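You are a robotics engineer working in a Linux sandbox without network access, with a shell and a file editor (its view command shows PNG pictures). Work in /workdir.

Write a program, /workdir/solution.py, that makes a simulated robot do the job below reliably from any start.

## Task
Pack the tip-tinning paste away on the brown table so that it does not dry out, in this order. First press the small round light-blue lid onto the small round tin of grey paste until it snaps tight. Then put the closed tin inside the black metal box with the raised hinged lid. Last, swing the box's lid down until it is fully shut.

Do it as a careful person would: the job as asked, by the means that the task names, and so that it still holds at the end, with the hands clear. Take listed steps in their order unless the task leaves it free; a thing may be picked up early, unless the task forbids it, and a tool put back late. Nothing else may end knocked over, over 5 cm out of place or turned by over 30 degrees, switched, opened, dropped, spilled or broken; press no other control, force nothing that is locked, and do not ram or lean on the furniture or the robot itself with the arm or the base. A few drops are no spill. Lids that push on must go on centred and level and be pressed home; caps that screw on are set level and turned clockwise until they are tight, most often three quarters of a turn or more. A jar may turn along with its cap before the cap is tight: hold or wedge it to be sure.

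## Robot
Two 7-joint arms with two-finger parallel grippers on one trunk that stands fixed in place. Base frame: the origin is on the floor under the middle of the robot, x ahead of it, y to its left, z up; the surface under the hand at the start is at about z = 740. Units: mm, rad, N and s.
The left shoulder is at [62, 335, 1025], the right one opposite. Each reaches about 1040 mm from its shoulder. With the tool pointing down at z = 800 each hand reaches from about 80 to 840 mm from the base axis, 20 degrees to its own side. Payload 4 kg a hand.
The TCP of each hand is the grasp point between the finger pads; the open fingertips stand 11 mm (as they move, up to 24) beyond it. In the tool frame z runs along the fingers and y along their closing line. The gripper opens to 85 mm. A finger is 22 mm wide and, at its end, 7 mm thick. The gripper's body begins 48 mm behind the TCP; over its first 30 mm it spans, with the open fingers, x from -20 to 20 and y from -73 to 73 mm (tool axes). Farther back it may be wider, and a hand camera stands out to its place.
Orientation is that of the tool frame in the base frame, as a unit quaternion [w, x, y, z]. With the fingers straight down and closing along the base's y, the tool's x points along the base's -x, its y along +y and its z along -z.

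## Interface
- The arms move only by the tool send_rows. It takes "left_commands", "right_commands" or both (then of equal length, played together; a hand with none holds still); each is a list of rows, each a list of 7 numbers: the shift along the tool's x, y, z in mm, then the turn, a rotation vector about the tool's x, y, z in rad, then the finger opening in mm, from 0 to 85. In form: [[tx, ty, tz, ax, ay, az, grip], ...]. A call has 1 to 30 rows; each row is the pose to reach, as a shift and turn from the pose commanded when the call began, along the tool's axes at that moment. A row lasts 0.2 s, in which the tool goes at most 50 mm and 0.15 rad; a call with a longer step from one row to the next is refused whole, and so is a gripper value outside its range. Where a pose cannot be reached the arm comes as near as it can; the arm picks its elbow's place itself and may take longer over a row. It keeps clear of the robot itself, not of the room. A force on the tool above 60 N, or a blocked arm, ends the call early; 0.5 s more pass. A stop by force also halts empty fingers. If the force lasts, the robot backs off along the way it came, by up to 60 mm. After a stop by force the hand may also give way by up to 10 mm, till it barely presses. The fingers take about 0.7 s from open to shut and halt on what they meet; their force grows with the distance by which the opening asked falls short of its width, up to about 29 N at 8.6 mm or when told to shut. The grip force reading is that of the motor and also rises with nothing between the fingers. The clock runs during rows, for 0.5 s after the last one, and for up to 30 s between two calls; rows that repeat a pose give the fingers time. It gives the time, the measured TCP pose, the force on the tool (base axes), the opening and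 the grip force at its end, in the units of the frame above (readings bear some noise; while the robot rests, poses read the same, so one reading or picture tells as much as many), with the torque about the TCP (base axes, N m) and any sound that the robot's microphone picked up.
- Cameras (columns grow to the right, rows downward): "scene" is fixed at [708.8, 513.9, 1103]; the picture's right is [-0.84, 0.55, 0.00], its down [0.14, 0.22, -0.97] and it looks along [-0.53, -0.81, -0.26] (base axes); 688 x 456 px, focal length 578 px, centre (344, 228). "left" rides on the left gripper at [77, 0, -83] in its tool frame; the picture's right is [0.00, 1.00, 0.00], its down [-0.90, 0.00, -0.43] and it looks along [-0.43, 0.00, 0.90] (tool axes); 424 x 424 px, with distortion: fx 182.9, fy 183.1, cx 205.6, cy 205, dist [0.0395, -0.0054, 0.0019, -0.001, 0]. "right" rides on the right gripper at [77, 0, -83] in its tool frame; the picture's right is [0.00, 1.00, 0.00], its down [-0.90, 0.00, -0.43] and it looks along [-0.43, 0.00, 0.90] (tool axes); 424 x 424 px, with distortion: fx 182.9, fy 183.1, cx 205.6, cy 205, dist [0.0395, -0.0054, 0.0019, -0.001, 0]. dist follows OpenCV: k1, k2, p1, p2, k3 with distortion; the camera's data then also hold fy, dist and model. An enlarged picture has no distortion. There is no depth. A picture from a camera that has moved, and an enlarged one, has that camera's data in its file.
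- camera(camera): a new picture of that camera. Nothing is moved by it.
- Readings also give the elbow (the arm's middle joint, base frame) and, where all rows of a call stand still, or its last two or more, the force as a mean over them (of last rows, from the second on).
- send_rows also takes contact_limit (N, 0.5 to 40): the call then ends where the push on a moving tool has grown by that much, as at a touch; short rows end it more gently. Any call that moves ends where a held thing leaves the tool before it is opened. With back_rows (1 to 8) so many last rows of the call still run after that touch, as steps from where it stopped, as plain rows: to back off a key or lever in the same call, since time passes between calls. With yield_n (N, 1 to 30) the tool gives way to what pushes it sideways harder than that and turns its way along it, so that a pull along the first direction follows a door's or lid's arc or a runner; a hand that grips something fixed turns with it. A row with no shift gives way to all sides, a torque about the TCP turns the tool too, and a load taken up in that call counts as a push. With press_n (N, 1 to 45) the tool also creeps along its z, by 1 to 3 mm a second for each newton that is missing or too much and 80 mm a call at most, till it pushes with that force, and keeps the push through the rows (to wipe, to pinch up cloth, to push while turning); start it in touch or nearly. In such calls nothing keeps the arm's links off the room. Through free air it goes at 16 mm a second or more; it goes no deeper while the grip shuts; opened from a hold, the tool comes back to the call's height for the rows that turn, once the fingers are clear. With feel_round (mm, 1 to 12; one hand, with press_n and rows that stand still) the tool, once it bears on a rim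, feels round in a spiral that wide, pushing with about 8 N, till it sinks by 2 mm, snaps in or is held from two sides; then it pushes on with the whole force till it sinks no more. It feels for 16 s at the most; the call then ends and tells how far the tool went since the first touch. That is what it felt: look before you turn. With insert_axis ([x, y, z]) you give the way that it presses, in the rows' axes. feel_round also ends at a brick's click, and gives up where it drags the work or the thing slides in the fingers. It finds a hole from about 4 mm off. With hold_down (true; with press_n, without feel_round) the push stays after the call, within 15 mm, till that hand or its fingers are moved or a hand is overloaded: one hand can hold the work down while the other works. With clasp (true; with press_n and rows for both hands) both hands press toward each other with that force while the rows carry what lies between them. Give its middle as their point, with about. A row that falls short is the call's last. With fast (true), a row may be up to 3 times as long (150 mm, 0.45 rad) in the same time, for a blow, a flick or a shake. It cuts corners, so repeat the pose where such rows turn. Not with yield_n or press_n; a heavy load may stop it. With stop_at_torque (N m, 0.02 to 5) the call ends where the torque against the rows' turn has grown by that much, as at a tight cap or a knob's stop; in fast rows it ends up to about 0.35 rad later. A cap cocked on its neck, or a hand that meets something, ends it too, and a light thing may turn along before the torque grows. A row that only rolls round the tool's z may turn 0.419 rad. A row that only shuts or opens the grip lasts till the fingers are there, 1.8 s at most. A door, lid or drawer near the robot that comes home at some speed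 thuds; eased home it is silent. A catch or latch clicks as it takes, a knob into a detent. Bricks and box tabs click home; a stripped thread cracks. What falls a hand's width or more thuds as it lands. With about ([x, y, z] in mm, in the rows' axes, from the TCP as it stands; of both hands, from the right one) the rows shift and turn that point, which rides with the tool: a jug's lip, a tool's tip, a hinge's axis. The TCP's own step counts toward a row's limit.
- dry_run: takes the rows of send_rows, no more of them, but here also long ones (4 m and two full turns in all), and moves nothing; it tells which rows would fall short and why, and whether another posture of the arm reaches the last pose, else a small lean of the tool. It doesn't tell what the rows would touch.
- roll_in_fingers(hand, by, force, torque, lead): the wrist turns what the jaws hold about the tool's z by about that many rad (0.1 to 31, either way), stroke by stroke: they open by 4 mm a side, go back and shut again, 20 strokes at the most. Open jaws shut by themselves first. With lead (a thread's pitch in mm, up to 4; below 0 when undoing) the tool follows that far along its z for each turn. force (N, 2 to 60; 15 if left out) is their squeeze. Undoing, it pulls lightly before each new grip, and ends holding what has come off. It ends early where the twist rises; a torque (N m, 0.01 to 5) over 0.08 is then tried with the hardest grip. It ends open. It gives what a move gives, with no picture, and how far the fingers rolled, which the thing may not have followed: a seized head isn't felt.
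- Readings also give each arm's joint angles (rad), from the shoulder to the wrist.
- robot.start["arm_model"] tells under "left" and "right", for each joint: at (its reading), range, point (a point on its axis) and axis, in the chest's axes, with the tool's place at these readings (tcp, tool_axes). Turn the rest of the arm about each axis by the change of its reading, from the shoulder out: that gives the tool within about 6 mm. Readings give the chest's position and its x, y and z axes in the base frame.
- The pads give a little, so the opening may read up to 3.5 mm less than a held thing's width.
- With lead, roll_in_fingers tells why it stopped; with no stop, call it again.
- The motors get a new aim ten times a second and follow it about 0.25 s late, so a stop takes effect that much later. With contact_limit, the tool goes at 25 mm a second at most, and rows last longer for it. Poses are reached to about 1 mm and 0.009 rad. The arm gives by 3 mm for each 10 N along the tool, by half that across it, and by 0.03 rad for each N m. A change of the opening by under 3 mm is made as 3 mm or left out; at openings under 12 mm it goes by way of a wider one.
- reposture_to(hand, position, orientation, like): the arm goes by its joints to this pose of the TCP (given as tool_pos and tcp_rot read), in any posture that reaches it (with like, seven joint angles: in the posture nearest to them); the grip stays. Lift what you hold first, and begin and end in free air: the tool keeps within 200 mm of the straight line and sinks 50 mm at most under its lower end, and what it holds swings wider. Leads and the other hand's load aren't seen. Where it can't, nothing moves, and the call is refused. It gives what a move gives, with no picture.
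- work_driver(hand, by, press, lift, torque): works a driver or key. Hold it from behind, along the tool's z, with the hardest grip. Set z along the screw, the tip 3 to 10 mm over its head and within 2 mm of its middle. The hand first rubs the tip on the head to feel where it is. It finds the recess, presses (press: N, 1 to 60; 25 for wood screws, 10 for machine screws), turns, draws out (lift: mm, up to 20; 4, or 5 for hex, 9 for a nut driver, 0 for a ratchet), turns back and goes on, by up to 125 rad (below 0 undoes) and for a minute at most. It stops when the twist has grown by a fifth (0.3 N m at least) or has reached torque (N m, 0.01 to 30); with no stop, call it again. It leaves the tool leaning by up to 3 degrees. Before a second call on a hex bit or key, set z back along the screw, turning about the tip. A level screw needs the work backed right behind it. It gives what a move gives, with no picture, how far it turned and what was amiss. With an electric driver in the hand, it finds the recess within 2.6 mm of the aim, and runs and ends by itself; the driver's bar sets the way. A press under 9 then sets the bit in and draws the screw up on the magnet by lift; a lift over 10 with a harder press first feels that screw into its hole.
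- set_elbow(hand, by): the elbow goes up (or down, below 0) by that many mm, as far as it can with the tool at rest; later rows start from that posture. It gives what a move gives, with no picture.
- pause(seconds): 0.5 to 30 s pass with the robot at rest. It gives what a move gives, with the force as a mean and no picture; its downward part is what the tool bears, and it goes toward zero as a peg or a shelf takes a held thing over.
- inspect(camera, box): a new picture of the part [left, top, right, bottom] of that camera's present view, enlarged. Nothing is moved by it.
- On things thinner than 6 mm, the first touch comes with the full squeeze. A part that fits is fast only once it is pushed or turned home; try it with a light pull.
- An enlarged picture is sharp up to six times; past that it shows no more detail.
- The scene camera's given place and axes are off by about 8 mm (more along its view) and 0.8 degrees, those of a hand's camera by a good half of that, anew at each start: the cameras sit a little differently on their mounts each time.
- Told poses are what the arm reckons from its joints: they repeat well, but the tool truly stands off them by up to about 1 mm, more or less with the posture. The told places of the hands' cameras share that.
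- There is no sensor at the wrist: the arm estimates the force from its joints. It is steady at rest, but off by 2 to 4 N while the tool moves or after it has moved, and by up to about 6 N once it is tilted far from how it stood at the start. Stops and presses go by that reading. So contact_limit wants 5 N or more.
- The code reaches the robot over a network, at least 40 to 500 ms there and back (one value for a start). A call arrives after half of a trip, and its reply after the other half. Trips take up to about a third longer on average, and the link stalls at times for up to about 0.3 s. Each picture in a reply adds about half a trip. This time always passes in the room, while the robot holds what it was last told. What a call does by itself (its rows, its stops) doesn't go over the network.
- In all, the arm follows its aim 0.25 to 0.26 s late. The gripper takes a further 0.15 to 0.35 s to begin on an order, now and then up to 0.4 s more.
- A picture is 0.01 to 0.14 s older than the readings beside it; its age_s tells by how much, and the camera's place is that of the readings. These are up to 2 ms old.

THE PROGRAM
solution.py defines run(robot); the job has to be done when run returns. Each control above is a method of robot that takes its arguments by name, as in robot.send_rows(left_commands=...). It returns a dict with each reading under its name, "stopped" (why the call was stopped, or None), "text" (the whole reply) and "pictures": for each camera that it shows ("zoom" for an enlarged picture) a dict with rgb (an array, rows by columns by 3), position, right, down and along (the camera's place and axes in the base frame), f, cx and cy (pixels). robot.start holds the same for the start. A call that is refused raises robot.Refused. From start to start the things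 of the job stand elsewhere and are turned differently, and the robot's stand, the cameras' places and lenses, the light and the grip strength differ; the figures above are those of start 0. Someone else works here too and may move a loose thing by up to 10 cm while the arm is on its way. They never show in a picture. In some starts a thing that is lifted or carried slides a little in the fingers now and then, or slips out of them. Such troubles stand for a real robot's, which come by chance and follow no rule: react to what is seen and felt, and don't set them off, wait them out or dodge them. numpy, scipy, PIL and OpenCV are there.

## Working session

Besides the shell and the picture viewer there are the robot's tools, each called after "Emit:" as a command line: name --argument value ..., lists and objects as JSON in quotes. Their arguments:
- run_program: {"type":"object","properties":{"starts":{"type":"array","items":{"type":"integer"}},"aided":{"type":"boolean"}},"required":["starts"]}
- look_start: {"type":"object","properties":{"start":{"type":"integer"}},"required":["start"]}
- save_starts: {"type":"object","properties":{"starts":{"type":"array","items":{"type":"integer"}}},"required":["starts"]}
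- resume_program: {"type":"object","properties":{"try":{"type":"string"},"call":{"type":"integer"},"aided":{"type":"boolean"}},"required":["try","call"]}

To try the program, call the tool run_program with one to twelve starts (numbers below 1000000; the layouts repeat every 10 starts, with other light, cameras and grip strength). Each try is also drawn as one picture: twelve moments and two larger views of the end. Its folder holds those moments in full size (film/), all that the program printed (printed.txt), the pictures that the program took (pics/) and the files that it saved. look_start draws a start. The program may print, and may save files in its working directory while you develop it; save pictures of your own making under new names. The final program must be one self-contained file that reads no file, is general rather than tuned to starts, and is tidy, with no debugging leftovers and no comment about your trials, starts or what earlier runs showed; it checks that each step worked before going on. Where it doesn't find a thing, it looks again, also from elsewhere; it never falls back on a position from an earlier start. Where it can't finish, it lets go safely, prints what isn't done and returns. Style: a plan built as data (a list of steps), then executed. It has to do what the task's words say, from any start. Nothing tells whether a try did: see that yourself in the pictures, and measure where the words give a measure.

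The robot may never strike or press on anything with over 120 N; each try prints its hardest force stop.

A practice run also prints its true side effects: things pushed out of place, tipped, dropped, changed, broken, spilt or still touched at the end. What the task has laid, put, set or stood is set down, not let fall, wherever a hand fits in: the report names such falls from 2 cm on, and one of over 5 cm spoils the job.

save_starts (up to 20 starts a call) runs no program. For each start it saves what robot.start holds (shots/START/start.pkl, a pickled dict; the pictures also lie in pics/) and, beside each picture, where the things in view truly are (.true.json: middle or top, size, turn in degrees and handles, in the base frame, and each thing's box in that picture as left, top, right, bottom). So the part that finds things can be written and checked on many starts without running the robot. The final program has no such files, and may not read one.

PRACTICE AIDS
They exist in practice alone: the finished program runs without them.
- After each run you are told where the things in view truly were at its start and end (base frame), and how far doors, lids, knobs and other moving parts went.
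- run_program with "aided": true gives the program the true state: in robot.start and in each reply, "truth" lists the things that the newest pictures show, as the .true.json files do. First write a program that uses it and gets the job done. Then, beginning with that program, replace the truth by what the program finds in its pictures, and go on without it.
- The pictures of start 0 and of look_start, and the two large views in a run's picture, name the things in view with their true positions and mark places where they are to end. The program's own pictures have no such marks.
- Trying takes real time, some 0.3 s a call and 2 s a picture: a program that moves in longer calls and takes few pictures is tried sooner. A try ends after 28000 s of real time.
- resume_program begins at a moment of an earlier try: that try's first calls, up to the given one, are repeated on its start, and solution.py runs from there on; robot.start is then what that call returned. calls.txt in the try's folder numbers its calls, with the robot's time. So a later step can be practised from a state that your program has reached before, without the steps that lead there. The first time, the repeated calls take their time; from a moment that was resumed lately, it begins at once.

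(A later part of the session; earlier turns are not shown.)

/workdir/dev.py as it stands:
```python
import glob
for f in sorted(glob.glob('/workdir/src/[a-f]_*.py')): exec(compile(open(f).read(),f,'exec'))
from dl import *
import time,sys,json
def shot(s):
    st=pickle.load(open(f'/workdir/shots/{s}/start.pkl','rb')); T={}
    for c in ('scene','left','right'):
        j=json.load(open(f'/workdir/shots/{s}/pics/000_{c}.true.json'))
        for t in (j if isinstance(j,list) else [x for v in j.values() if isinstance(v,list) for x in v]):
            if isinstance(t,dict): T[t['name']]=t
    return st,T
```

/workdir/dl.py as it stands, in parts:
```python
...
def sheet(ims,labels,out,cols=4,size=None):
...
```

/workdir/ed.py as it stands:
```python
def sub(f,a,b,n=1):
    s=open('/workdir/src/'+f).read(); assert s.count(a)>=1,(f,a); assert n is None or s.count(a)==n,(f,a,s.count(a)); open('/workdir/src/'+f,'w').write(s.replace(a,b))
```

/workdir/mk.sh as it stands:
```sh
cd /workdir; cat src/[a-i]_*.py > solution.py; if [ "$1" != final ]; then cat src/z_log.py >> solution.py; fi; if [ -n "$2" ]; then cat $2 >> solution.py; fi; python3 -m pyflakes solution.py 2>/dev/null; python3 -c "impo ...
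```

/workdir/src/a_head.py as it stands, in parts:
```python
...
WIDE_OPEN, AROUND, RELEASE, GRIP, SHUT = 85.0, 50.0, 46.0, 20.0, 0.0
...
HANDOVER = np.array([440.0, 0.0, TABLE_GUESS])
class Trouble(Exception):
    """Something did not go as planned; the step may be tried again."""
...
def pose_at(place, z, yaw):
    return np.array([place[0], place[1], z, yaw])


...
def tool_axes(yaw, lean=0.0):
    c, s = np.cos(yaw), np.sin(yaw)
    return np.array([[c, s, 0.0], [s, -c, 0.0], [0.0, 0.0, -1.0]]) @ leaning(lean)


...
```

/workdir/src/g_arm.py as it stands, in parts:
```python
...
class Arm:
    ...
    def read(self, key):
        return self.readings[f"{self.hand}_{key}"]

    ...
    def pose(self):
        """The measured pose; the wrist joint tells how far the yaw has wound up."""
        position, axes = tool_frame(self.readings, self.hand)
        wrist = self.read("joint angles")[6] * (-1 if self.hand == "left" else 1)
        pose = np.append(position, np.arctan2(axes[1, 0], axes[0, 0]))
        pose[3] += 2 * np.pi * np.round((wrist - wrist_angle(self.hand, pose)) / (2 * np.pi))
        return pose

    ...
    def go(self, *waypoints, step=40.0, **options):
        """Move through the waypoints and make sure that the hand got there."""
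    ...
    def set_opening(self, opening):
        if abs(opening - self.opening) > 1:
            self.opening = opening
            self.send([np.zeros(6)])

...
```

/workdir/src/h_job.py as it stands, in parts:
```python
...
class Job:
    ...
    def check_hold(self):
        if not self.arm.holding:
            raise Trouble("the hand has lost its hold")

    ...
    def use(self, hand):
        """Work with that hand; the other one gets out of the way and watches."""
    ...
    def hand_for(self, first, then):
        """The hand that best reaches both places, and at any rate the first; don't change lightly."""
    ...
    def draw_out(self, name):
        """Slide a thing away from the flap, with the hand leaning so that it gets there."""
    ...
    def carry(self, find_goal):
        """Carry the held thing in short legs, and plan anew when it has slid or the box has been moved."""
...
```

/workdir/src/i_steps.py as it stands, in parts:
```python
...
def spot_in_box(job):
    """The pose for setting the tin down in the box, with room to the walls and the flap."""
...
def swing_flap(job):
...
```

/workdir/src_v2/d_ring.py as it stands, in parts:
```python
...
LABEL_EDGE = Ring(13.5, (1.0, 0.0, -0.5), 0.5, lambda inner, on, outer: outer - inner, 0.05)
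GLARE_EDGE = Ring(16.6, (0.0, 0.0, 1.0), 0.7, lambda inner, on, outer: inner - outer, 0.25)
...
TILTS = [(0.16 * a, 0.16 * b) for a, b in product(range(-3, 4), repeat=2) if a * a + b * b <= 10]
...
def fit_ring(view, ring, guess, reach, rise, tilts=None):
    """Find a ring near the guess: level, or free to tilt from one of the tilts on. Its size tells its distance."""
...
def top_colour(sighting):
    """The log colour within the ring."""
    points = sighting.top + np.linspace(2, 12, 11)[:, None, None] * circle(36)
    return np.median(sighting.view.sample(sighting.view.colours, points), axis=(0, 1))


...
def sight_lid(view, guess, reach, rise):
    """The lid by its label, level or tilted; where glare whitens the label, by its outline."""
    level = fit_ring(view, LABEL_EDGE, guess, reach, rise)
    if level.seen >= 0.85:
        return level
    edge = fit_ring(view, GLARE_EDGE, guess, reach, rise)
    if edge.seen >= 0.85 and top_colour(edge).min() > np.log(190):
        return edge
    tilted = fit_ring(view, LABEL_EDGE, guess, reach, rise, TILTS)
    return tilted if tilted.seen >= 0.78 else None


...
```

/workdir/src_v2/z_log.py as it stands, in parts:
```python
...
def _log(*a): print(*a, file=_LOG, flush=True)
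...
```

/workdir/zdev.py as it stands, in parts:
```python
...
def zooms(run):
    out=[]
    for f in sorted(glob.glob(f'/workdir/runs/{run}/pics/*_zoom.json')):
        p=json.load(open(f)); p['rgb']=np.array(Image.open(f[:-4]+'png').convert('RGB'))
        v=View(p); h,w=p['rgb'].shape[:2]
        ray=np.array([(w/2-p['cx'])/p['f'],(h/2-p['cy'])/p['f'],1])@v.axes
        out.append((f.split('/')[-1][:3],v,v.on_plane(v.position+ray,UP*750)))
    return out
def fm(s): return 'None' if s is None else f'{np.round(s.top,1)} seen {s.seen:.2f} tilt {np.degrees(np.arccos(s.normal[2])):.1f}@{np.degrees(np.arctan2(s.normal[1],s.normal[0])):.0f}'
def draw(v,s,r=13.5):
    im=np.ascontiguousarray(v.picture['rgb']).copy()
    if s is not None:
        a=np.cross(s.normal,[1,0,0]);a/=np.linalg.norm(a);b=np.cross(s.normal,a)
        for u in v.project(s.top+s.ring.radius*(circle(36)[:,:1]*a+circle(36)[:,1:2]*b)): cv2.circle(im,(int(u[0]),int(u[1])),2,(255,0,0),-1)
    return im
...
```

```bash
cd /workdir && cat > ana.py <<'E'
import sys,glob,re
for d in sorted(sum((glob.glob('runs/'+a+'*') for a in sys.argv[1:]),[])):
    L=open(d+'/log.txt').read().split('\n'); T='\n'.join(L)
    step='';seats=[];merit=[];seen=[];rooms=[];snap='';grip=None;none=0;hold=0;latch=''
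    for l in L:
        if l.startswith('=='): step=l[3:]
        m=re.search(r'p=\[[-\d.]+, [-\d.]+, ([\d.]+)\]',l); z=float(m[1]) if m else None
        if step=='pick_up_lid' and m: grip=z
        if step=='seat_lid' and l.endswith('touch'): seats.append(round(z-grip,1))
        if step=='snap_lid' and 'snap' in l and 'press_n' in l and not snap: snap=re.search(r"press_n': (\d+)",l)[1]
        if step=='latch_flap' and m and 'click' in l and not latch: latch=f"{z}@"+(re.search(r"press_n': (\d+)",l) or [0,'t'])[1]
        if l.startswith('locate_box'): merit.append(float(re.search(r'merits \[([-\d.]+)',l)[1]))
        if l.startswith('sight ->'):
            m=re.search(r'seen ([\d.]+)',l)
            if m: seen.append((float(m[1]),l.split()[-1]))
            else: none+=1
        if l.startswith('watch_hold -> None'): hold+=1
        if l.startswith('choose') and 'inf' not in l: rooms.append(float(l.split()[-1]))
    ely=max(map(int,re.findall(r'ELY (\d+)',T)),default=0)
    print(d[5:],'seat',seats,'snap',snap,'latch',latch,'merit',min(merit,default=0),'seen',min(seen,default=0),'none',none,hold,'room',round(min(rooms,default=0),1),'ely',ely)
    for l in L:
        if l.startswith('!!'): print('     ',l[:200])
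E
python3 ana.py 010 011 012 | awk '!/no room/ || !s++'; grep -n -B14 -A8 '^!!' runs/012_start41/log.txt | cut -c1-170
```

```text
010_start21 seat [8.3] snap 28 latch 808.4@t merit 0.15 seen (0.88, 'lid') none 0 0 room 7.0 ely 0
010_start22 seat [8.5] snap 17 latch 808.7@9 merit 0.26 seen (1.0, 'lid') none 0 0 room 7.2 ely 0
010_start23 seat [8.0] snap 12 latch 808.8@9 merit 0.35 seen (1.0, 'lid') none 0 0 room 0.8 ely 0
      !! bring_lid_to_tin Trouble('the left arm stopped in row 7 (left hand): the held thing left the tool; the commanded pose is now the ') ['carry', 'go']
010_start27 seat [8.1] snap 22 latch 808.6@13 merit 0.49 seen (1.0, 'lid') none 0 0 room 8.3 ely 0
010_start28 seat [] snap  latch  merit 0.63 seen 0 none 0 0 room 0 ely 0
      !! pick_up_lid Trouble('the hand has no room there') ['pick_up', 'reach_for_lid', 'grip_yaw', 'choose']
010_start29 seat [8.2] snap 22 latch 808.7@9 merit 0.29 seen (0.94, 'lid') none 0 0 room 6.3 ely 0
011_start38 seat [8.2] snap 17 latch 809.1@9 merit 0.37 seen (0.97, 'tin') none 0 0 room 9.0 ely 409
011_start48 seat [8.1] snap 28 latch 809.8@t merit 0.5 seen (0.99, 'tin') none 0 0 room 7.3 ely 411
012_start30 seat [8.0] snap 22 latch 808.6@t merit 0.46 seen (1.0, 'lid') none 0 0 room 7.1 ely 0
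      !! bring_lid_to_tin Trouble('the left arm stopped in row 6 (left hand): the held thing left the tool; the commanded pose is now the ') ['carry', 'go']
012_start31 seat [8.0] snap 17 latch 808.8@t merit 0.5 seen (0.9, 'lid') none 0 0 room 7.6 ely 0
012_start32 seat [8.2] snap 17 latch 808.8@t merit 0.31 seen (1.0, 'lid') none 0 0 room 8.2 ely 0
012_start33 seat [8.0] snap 28 latch 808.8@13 merit 0.52 seen (0.97, 'tin') none 0 0 room 8.2 ely 0
012_start34 seat [8.1] snap 28 latch 808.8@t merit 0.22 seen (0.88, 'lid') none 0 0 room 6.5 ely 0
012_start35 seat [7.9] snap 12 latch 808.4@9 merit 0.26 seen (1.0, 'lid') none 0 0 room 8.0 ely 0
012_start36 seat [8.0] snap 22 latch 811.3@t merit 0.19 seen (0.99, 'lid') none 0 0 room 6.8 ely 0
012_start37 seat [8.0] snap 22 latch 808.9@9 merit 0.38 seen (1.0, 'lid') none 0 0 room 8.2 ely 0
012_start39 seat [8.3] snap 28 latch 809.0@t merit 0.32 seen (1.0, 'lid') none 0 0 room 8.4 ely 0
012_start40 seat [8.0] snap 22 latch 808.7@13 merit 0.49 seen (0.99, 'tin') none 0 0 room 6.2 ely 0
012_start41 seat [8.2] snap 12 latch 808.8@9 merit 0.51 seen (0.9, 'lid') none 1 0 room 8.7 ely 0
      !! pick_up_lid Trouble('the lid is not where it was') ['pick_up', 'reach_for_lid', 'measure']
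012_start43 seat [8.7] snap 17 latch 808.8@13 merit 0.31 seen (1.0, 'lid') none 0 0 room 8.8 ely 0
11-  r t=24.4 n=1  p=[480.1, 104.5, 931.8] yaw=85 Fz=-1.4 w=50.5 g=0.0   
12-sight -> S([482.08, 96.7, 748.15] r16.6 seen 1.00 tilt 0.0) lid
13-  r t=27.4 n=7  p=[479.7, 105.6, 931.3] yaw=33 Fz=-0.2 w=50.5 g=0.0   
14-sight -> S([478.34, 96.29, 748.84] r13.5 seen 1.00 tilt 0.0) lid
15-  r t=30.3 n=7  p=[478.8, 105.5, 931.5] yaw=-18 Fz=-0.6 w=50.5 g=0.0   
16-sight -> S([476.29, 99.08, 749.73] r13.5 seen 1.00 tilt 0.0) lid
17-check_mount -> [480.08, 100.14, 746.0] [-1.97, -3.92, 1.21, 0.0, -0.0, -0.0]
18-sight -> S([480.08, 100.2, 746.7] r13.5 seen 1.00 tilt 0.0) lid
19-locate_box -> True Box(457.7,-24.4,138.8,100.2) doubt 2.1 merits [0.98, 0.96, 0.96, 0.96, 0.95] 
20-choose [480.08, 100.2, 760.97, 1.48] room 32.721
21-  r t=38.1 n=14  p=[480.5, 100.4, 931.4] yaw=85 Fz=-0.9 w=50.5 g=0.0   
22-  r t=44.0 n=13 {'contact_limit': 10} p=[480.0, 101.6, 804.3] yaw=85 Fz=0.0 w=50.5 g=0.1   
23-locate_box -> True Box(459.4,-22.2,139.0,100.5) doubt 2.1 merits [0.63, 0.63, 0.63, 0.6, -0.26] 
24-sight -> None lid
25:!! pick_up_lid Trouble('the lid is not where it was') ['pick_up', 'reach_for_lid', 'measure']
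26-  r t=49.2 n=4  p=[479.4, 101.3, 931.4] yaw=85 Fz=-1.7 w=50.5 g=0.0   
27-== find_lid_and_tin
28-locate_box -> True Box(460.2,-23.9,138.7,100.5) doubt 2.1 merits [0.8, 0.8, 0.79, 0.78, -0.65] 
29-identify -> (tin, S([410.92, -177.09, 749.29] r15.1 seen 0.97 tilt 0.5)) [412.0, -174.0, 748.0]
30-identify -> (None, None) [712.0, -14.0, 748.0]
31-identify -> (lid, S([479.83, 99.79, 744.97] r13.5 seen 0.79 tilt 0.3)) [482.0, 98.0, 748.0]
32-== make_room_at_tin
33-== pick_up_lid
```

```bash
cd /workdir && cat zdev.py | head -30; ls runs/012_start41/pics | grep zoom.png | head -14; grep -E "^(sight|identify|watch_hold)" runs/012_start41/log.txt | head -16
```

```text
from dev import *
import os,re
def zooms(run):
    out=[]
    for f in sorted(glob.glob(f'/workdir/runs/{run}/pics/*_zoom.json')):
        p=json.load(open(f)); p['rgb']=np.array(Image.open(f[:-4]+'png').convert('RGB'))
        v=View(p); h,w=p['rgb'].shape[:2]
        ray=np.array([(w/2-p['cx'])/p['f'],(h/2-p['cy'])/p['f'],1])@v.axes
        out.append((f.split('/')[-1][:3],v,v.on_plane(v.position+ray,UP*750)))
    return out
def fm(s): return 'None' if s is None else f'{np.round(s.top,1)} seen {s.seen:.2f} tilt {np.degrees(np.arccos(s.normal[2])):.1f}@{np.degrees(np.arctan2(s.normal[1],s.normal[0])):.0f}'
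def draw(v,s,r=13.5):
    im=np.ascontiguousarray(v.picture['rgb']).copy()
    if s is not None:
        a=np.cross(s.normal,[1,0,0]);a/=np.linalg.norm(a);b=np.cross(s.normal,a)
        for u in v.project(s.top+s.ring.radius*(circle(36)[:,:1]*a+circle(36)[:,1:2]*b)): cv2.circle(im,(int(u[0]),int(u[1])),2,(255,0,0),-1)
    return im
if __name__=='__main__':
    ims=[];labs=[]
    for run,first in (('007_start21',74),('008_start22',95)):
        for n,v,g in zooms(run):
            if int(n)<first: continue
            t=time.time(); s=fit_ring(v,LABEL_EDGE,g,12,14,TILTS); t=time.time()-t
            print(run,n,np.round(g),f'px {v.pixel_size(g):.2f}',fm(s),np.round(np.exp(top_colour(s))-8),f'{t:.2f}s')
            ims.append(draw(v,s));labs.append(f'{n} {s.seen:.2f}')
    sheet(ims,labs,'a.png',9,150)
004_zoom.png
005_zoom.png
013_zoom.png
016_zoom.png
018_zoom.png
019_zoom.png
030_zoom.png
035_zoom.png
036_zoom.png
037_zoom.png
040_zoom.png
050_zoom.png
055_zoom.png
057_zoom.png
identify -> (tin, S([411.54, -173.58, 746.34] r15.1 seen 0.92 tilt 0.0)) [410.0, -170.0, 748.0]
identify -> (lid, S([481.63, 104.26, 739.42] r13.5 seen 1.00 tilt 0.0)) [480.0, 104.0, 748.0]
sight -> S([482.08, 96.7, 748.15] r16.6 seen 1.00 tilt 0.0) lid
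sight -> S([478.34, 96.29, 748.84] r13.5 seen 1.00 tilt 0.0) lid
sight -> S([476.29, 99.08, 749.73] r13.5 seen 1.00 tilt 0.0) lid
sight -> S([480.08, 100.2, 746.7] r13.5 seen 1.00 tilt 0.0) lid
sight -> None lid
identify -> (tin, S([410.92, -177.09, 749.29] r15.1 seen 0.97 tilt 0.5)) [412.0, -174.0, 748.0]
identify -> (None, None) [712.0, -14.0, 748.0]
identify -> (lid, S([479.83, 99.79, 744.97] r13.5 seen 0.79 tilt 0.3)) [482.0, 98.0, 748.0]
sight -> S([479.93, 100.06, 745.29] r16.6 seen 1.00 tilt 0.0) lid
sight -> S([479.68, 99.39, 746.75] r13.5 seen 0.90 tilt 0.0) lid
sight -> S([479.65, 98.56, 746.82] r13.5 seen 0.93 tilt 0.0) lid
watch_hold -> ([-0.79, -0.41, 18.42], 0.010) hang 25.7
watch_hold -> ([-0.96, -0.19, 18.23], 0.008) hang 25.7
watch_hold -> ([-0.62, -0.39, 18.62], 0.005) hang 25.7
```

```bash
cd /workdir && cat > t2.py <<'E'
from zdev import *
ims=[];labs=[]
for n,v,g in zooms('012_start41')[1:13]:
    a=fit_ring(v,LABEL_EDGE,g,12,12); b=fit_ring(v,GLARE_EDGE,g,12,12); c=fit_ring(v,LABEL_EDGE,g,12,12,TILTS)
    print(n,fm(a),'|',fm(b),np.round(np.exp(top_colour(b))-8),'|',fm(c))
    ims.append(draw(v,a));labs.append(f'{n} {a.seen:.2f} {b.seen:.2f}')
sheet(ims,labs,'a.png',4,320)
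E
python3 t2.py
```

```text
005 [481.6 104.3 739.4] seen 1.00 tilt 0.0@-64 | [480.1 104.4 744.3] seen 1.00 tilt 0.0@-163 [123. 165. 186.] | [481.6 104.3 739.7] seen 1.00 tilt 0.5@-63
013 [482.1  96.5 748.3] seen 0.81 tilt 0.0@109 | [482.1  96.7 748. ] seen 1.00 tilt 0.0@143 [186. 201. 212.] | [482.1  96.4 747.9] seen 0.81 tilt 0.6@114
016 [478.3  96.3 748.8] seen 1.00 tilt 0.0@-145 | [479.1  96.9 751.5] seen 1.00 tilt 0.0@62 [ 99. 140. 163.] | [478.4  96.4 749.2] seen 1.00 tilt 0.4@-146
018 [476.3  99.1 749.7] seen 1.00 tilt 0.0@121 | [477.5  98.7 753.6] seen 1.00 tilt 0.0@130 [110. 160. 187.] | [476.3  99.1 749.9] seen 1.00 tilt 0.3@121
019 [476.2  99.1 749.6] seen 1.00 tilt 0.0@161 | [477.5  98.8 753.6] seen 1.00 tilt 0.0@118 [104. 152. 177.] | [476.2  99.1 749.7] seen 1.00 tilt 0.1@159
030 [481.3  95.6 749.2] seen 0.78 tilt 0.0@-163 | [481.3  95.8 748.9] seen 1.00 tilt 0.0@-131 [155. 172. 182.] | [481.3  95.7 749.3] seen 0.78 tilt 0.2@-161
035 [ 419.4 -149.1  775.4] seen 0.76 tilt 1.0@-91 | [ 408.5 -201.6  737.2] seen 0.99 tilt 0.0@-142 [111. 112. 111.] | [ 419.4 -148.9  775.6] seen 0.78 tilt 1.1@-106
036 [734.5 -36.1 726.8] seen 0.31 tilt 0.0@-111 | [740.  -42.3 729. ] seen 0.14 tilt 0.0@81 [ 43.  63. 105.] | [732.9 -35.5 729.9] seen 0.31 tilt 22.8@-135
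037 [481.8  96.3 748.2] seen 0.79 tilt 0.0@136 | [481.8  96.5 747.9] seen 1.00 tilt 0.0@126 [169. 182. 191.] | [481.7  96.2 747.9] seen 0.79 tilt 0.4@122
040 [482.2  96.7 749. ] seen 0.61 tilt 0.0@-34 | [482.2  96.7 748.2] seen 1.00 tilt 0.0@122 [205. 214. 223.] | [482.2  97.  749.9] seen 0.61 tilt 0.7@-68
050 [481.8  96.2 749.7] seen 0.90 tilt 0.0@-96 | [481.7  95.8 748.4] seen 1.00 tilt 0.0@-144 [193. 199. 205.] | [481.8  96.4 750. ] seen 0.90 tilt 0.6@-91
055 [481.7  95.4 749.8] seen 0.93 tilt 0.0@-112 | [481.8  94.3 748.1] seen 0.86 tilt 0.0@-61 [112. 127. 135.] | [481.7  95.6 750. ] seen 0.93 tilt 0.4@-114
```

View /workdir/v/a.png

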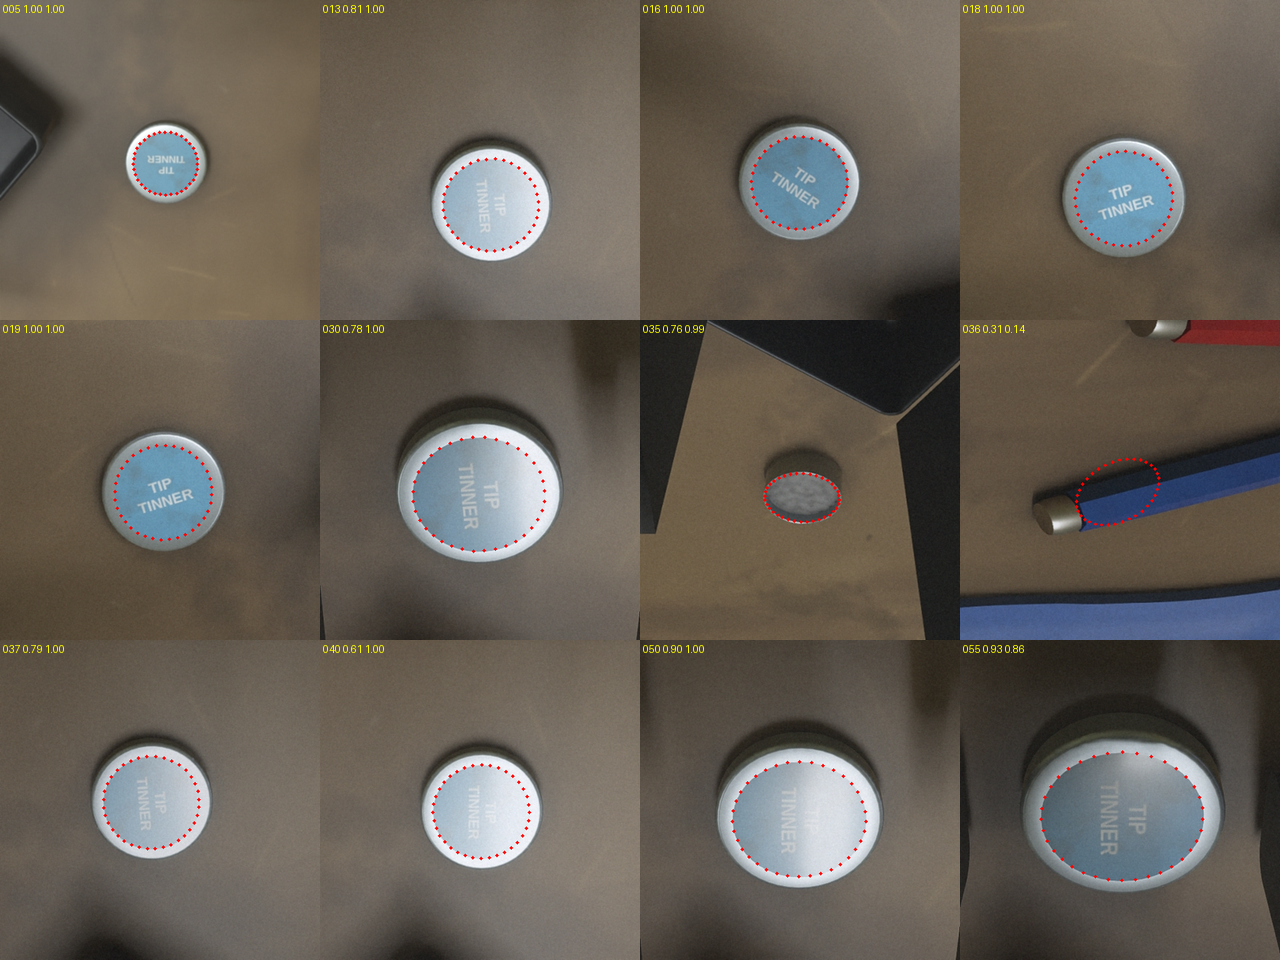

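```bash
cd /workdir && python3 - <<'E'
from ed import sub
sub('d_ring.py','''    if edge.seen >= 0.85 and top_colour(edge).min() > np.log(190):
        return edge
''','''    label_within = level.seen >= 0.45 and np.linalg.norm(level.top - edge.top) < 4
    if edge.seen >= 0.85 and (label_within or top_colour(edge).min() > np.log(190)):
        return edge
''')
E
sh mk.sh; cat exp/map.py | head -40; sed -n 1,200p runs/010_start23/log.txt | grep -B3 -A12 "^!!" | cut -c1-200; grep -B6 -A3 "room 0.8" runs/010_start23/log.txt | cut -c1-170; grep -A8 "== latch" runs/012_start36/log.txt | cut -c1-170
```

```text
1432 solution.py
import json as _json
def _map(job):
    arm = job.arm
    yaw, height = arm.pose[3], job.table + job.hang + CARRY_LIFT
    grip_z = job.table + job.hang
    out = []
    offs = [(0,0),(1,0),(-1,0),(0,1),(0,-1),(1.2,1.2),(-1.2,-1.2),(1.2,-1.2),(-1.2,1.2),(2,0),(-2,0),(0,2),(0,-2),(0,0),(2.8,0),(-2.8,0),(0,2.8),(0,-2.8)]
    for k, (dx, dy) in enumerate(offs):
        if k:
            arm.go(arm.above(height), pose_at(job.tops["tin"] - PEEK * heading(yaw), height, yaw), step=15)
        s = job.measure("tin")
        tin = s.view.on_plane(s.top, UP * (_LID[-1] + 3.5))
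        arm.go(pose_at(tin, height, yaw), step=15)
        if k % 6 == 0:
            offset, tilt = job.held_top()
        goal = tin + UP * 6 - tool_axes(yaw) @ (offset - (dx, dy, 0))
        arm.creep(pose_at(goal, grip_z + 13, yaw))
        pre = tool_frame(job.readings, arm.hand)
        felt = arm.touch(pose_at(goal, grip_z + 3, yaw), step=1.0)
        p, ax = tool_frame(job.readings, arm.hand)
        out.append(dict(k=k, d=[dx, dy], top=s.top.tolist(), cam=s.view.position.tolist(), offset=offset.tolist(), tilt=float(tilt), pre=pre[0].tolist(), preax=pre[1].tolist(),
                        p=p.tolist(), ax=ax.tolist(), grip_z=float(grip_z), lid_z=float(_LID[-1]), yaw=float(yaw), F=list(arm.read('ft_force')), felt=felt, snd=arm.sounds.strip()))
        _json.dump(out, open('map.json', 'w'))
    arm.go(arm.above(height))
    job.put_back()
    job.done.add(CLOSED)
_LID = []
_meas = Job.measure
def _m(self, name, reach=12.0):
    s = _meas(self, name, reach)
    if name == 'lid': _LID.append(s.top[2])
    return s
Job.measure = _m
PLAN = [(CLOSED, PLAN[0][1][:3] + [_map])]
MOST_SETBACKS = 3
== bring_lid_to_tin
choose [401.66, 129.3, 787.7, -1.13] room 29.373
  l t=61.5 n=10  p=[445.7, 141.1, 787.7] yaw=-101 Fz=0.4 w=20.5 g=0.0   stopped in row 7 (left hand): the held thing left the tool; the commanded pose is now the measured one
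!! bring_lid_to_tin Trouble('the left arm stopped in row 7 (left hand): the held thing left the tool; the commanded pose is now the ') ['carry', 'go']
  l t=63.1 n=1  p=[445.7, 141.0, 787.8] yaw=-101 Fz=0.4 w=46.4 g=0.0   
  l t=65.2 n=4  p=[445.2, 140.8, 932.0] yaw=-101 Fz=0.2 w=46.4 g=0.0   
== find_lid_and_tin
locate_box -> True Box(515.1,23.8,98.1,101.8) doubt 2.0 merits [0.56, 0.48, 0.48, 0.47, -0.3] 
identify -> (tin, S([413.07, 97.96, 749.43] r15.1 seen 1.00 tilt 0.0)) [414.0, 96.0, 748.03]
identify -> (lid, S([462.52, 141.29, 746.54] r13.5 seen 1.00 tilt 0.0)) [464.0, 142.0, 748.03]
== pick_up_lid
choose [462.57, 141.44, 761.0, -0.87] room 32.411
  l t=72.7 n=8  p=[462.7, 140.5, 932.1] yaw=-50 Fz=0.8 w=46.4 g=0.1   
  l t=74.4 n=1  p=[462.8, 141.0, 932.3] yaw=-50 Fz=0.7 w=50.4 g=0.0   
sight -> S([462.69, 141.05, 746.34] r13.5 seen 1.00 tilt 0.0) lid
locate_box -> True Box(514.5,23.5,98.3,101.9) doubt 2.0 merits [0.55, 0.55, 0.54, 0.54, -0.35] 
locate_box -> True Box(515.5,24.3,98.1,102.4) doubt 1.9 merits [0.68, 0.68, 0.66, 0.66, -0.27] 
choose [413.43, 97.59, 760.9, -0.44] room 31.774
  l t=138.8 n=1  p=[413.4, 96.9, 932.3] yaw=-25 Fz=-0.5 w=50.0 g=0.1  snap 
  l t=144.9 n=13 {'contact_limit': 10} p=[413.8, 96.9, 804.6] yaw=-25 Fz=0.5 w=50.0 g=0.1  snap 
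locate_box -> True Box(462.8,10.4,110.4,102.9) doubt 2.1 merits [0.49, 0.48, 0.48, -0.28, -0.59] 
sight -> S([413.27, 97.59, 753.4] r13.5 seen 1.00 tilt 0.0) lid
choose [413.27, 97.59, 760.9, -0.44] room 0.828
  l t=151.3 n=5 {'contact_limit': 10} p=[413.3, 97.4, 774.2] yaw=-25 Fz=0.9 w=50.0 g=0.1  snap 
  l t=154.3 n=14 {'contact_limit': 6} p=[413.3, 97.1, 760.9] yaw=-25 Fz=1.1 w=50.0 g=0.8  snap touch
  l t=155.5 n=1  p=[412.8, 97.5, 765.0] yaw=-25 Fz=0.5 w=50.0 g=0.1  snap 
== latch_flap
locate_box -> True Box(377.6,-240.7,144.9,7.4) doubt 1.8 merits [0.87, 0.87, 0.85, 0.01, -0.02] 
  r t=194.8 n=2 {'contact_limit': 10} p=[352.9, -224.0, 820.2] yaw=-35 Fz=1.0 w=0.0 g=23.2   
  r t=197.1 n=8 {'contact_limit': 6} p=[352.9, -223.8, 811.3] yaw=-35 Fz=0.9 w=0.0 g=23.1  click touch
  r t=199.2 n=6 {'press_n': 4} p=[352.9, -223.4, 808.6] yaw=-35 Fz=5.6 w=0.0 g=19.1  click 
  r t=200.8 n=4  p=[352.6, -223.4, 930.3] yaw=-35 Fz=-0.4 w=0.0 g=23.0  click 
```

```bash
cd /workdir && cat > exp/faults.py <<'E'

_BOXES = [(481,-155),(460,-21),(373,-258),(513,25),(512,-300),(393,-284),(379,-241),(517,-276),(637,62),(420,-299)]
_S = {}
def _faults(job):
    if 'f' not in _S and job.box is not None:
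        k = int(np.argmin([np.hypot(job.box.x - x, job.box.y - y) for x, y in _BOXES]))
        _S['f'] = list(_TABLE.get(k, [])); print('FAULTS', _S['f'])
    return _S.get('f', [])
def _due(job, name):
    f = _faults(job)
    if f and f[0][0] == name:
        x = f.pop(0); _log('FAULT', x); return x
def _drop(job):
    a = job.arm; a.set_opening(40.0); a.set_opening(GRIP); job.check_hold()
def _before(name, job):
    arm = job.arm
    x = _due(job, name)
    if not x: return
    kind = x[1]
    if kind == 'drop_on_tin':
        yaw = arm.pose[3]; arm.go(pose_at(job.tops['tin'] + tool_axes(yaw) @ (*x[2], 0), arm.pose[2] - x[3], yaw), step=15); _drop(job)
    elif kind == 'drop': _drop(job)
    elif kind == 'shift': job.tops[x[2]] = job.tops[x[2]] + (*x[3], 0)
    elif kind == 'stuck': job.stuck = True
    elif kind == 'draw':
        job.use(job.hand_for(job.tops[x[2]], job.tops['lid'])); job.draw_out(x[2])
    elif kind == 'handover':
        job.free_spot = HANDOVER; raise Trouble('forced hand-over')
    elif kind == 'noslip':
        orig = arm.press_until
        def once(sound, forces):
            arm.press_until = orig; arm.set_opening(40.0); return False
        arm.press_until = once
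    elif kind == 'drop_box':
        job.carry(lambda: spot_in_box(job)); b = job.box; p = arm.pose
        arm.go(pose_at(b.middle + b.front * x[2][0] + b.side * x[2][1], p[2], p[3]), step=15); _drop(job)
    elif kind == 'half_swing':
        swing_flap.__globals__['_HALF'] = x[2]
    elif kind == 'reach':
        globals()['REACH'] = (230.0, x[2])
_HALF = None
_go = Arm.go
def _go2(self, *w, **o):
    global _HALF
    if _HALF and len(w) > 12 and o.get('step') == 10 and self.opening == SHUT:
        n, _HALF = _HALF, None
        _go(self, *w[:n], **o); raise Trouble('forced half swing')
    return _go(self, *w, **o)
Arm.go = _go2
def _inj(fn, name):
    def w(job):
        _before(name, job); fn(job)
    return w
PLAN = [(g, [_inj(s, s.__closure__[0].cell_contents.__name__) for s in steps]) for g, steps in PLAN]
E
cat > exp/t1.py <<'E'
_TABLE = {
 0: [('seat_lid','drop_on_tin',(0,0),0)],
 1: [('seat_lid','drop_on_tin',(9,0),0)],
 2: [('seat_lid','drop_on_tin',(0,20),0)],
 3: [('snap_lid','drop'),('set_tin_into_box','drop_box',(0,0))],
 4: [('snap_lid','noslip'),('set_tin_into_box','drop_box',(50,0))],
 5: [('bring_lid_to_tin','shift','tin',(60,50)),('set_tin_into_box','drop_box',(38,10))],
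 6: [('pick_up_lid','shift','lid',(50,-70)),('swing_flap','half_swing',4)],
 7: [('make_room_at_tin','draw','tin'),('pick_up_tin','draw','lid'),('swing_flap','half_swing',9)],
 9: [('find_closed_tin','stuck'),('set_tin_into_box','handover')],
}
E
cat exp/t1.py exp/faults.py > /tmp/p.py; sh mk.sh dev /tmp/p.py
```

```text
1497 solution.py
```

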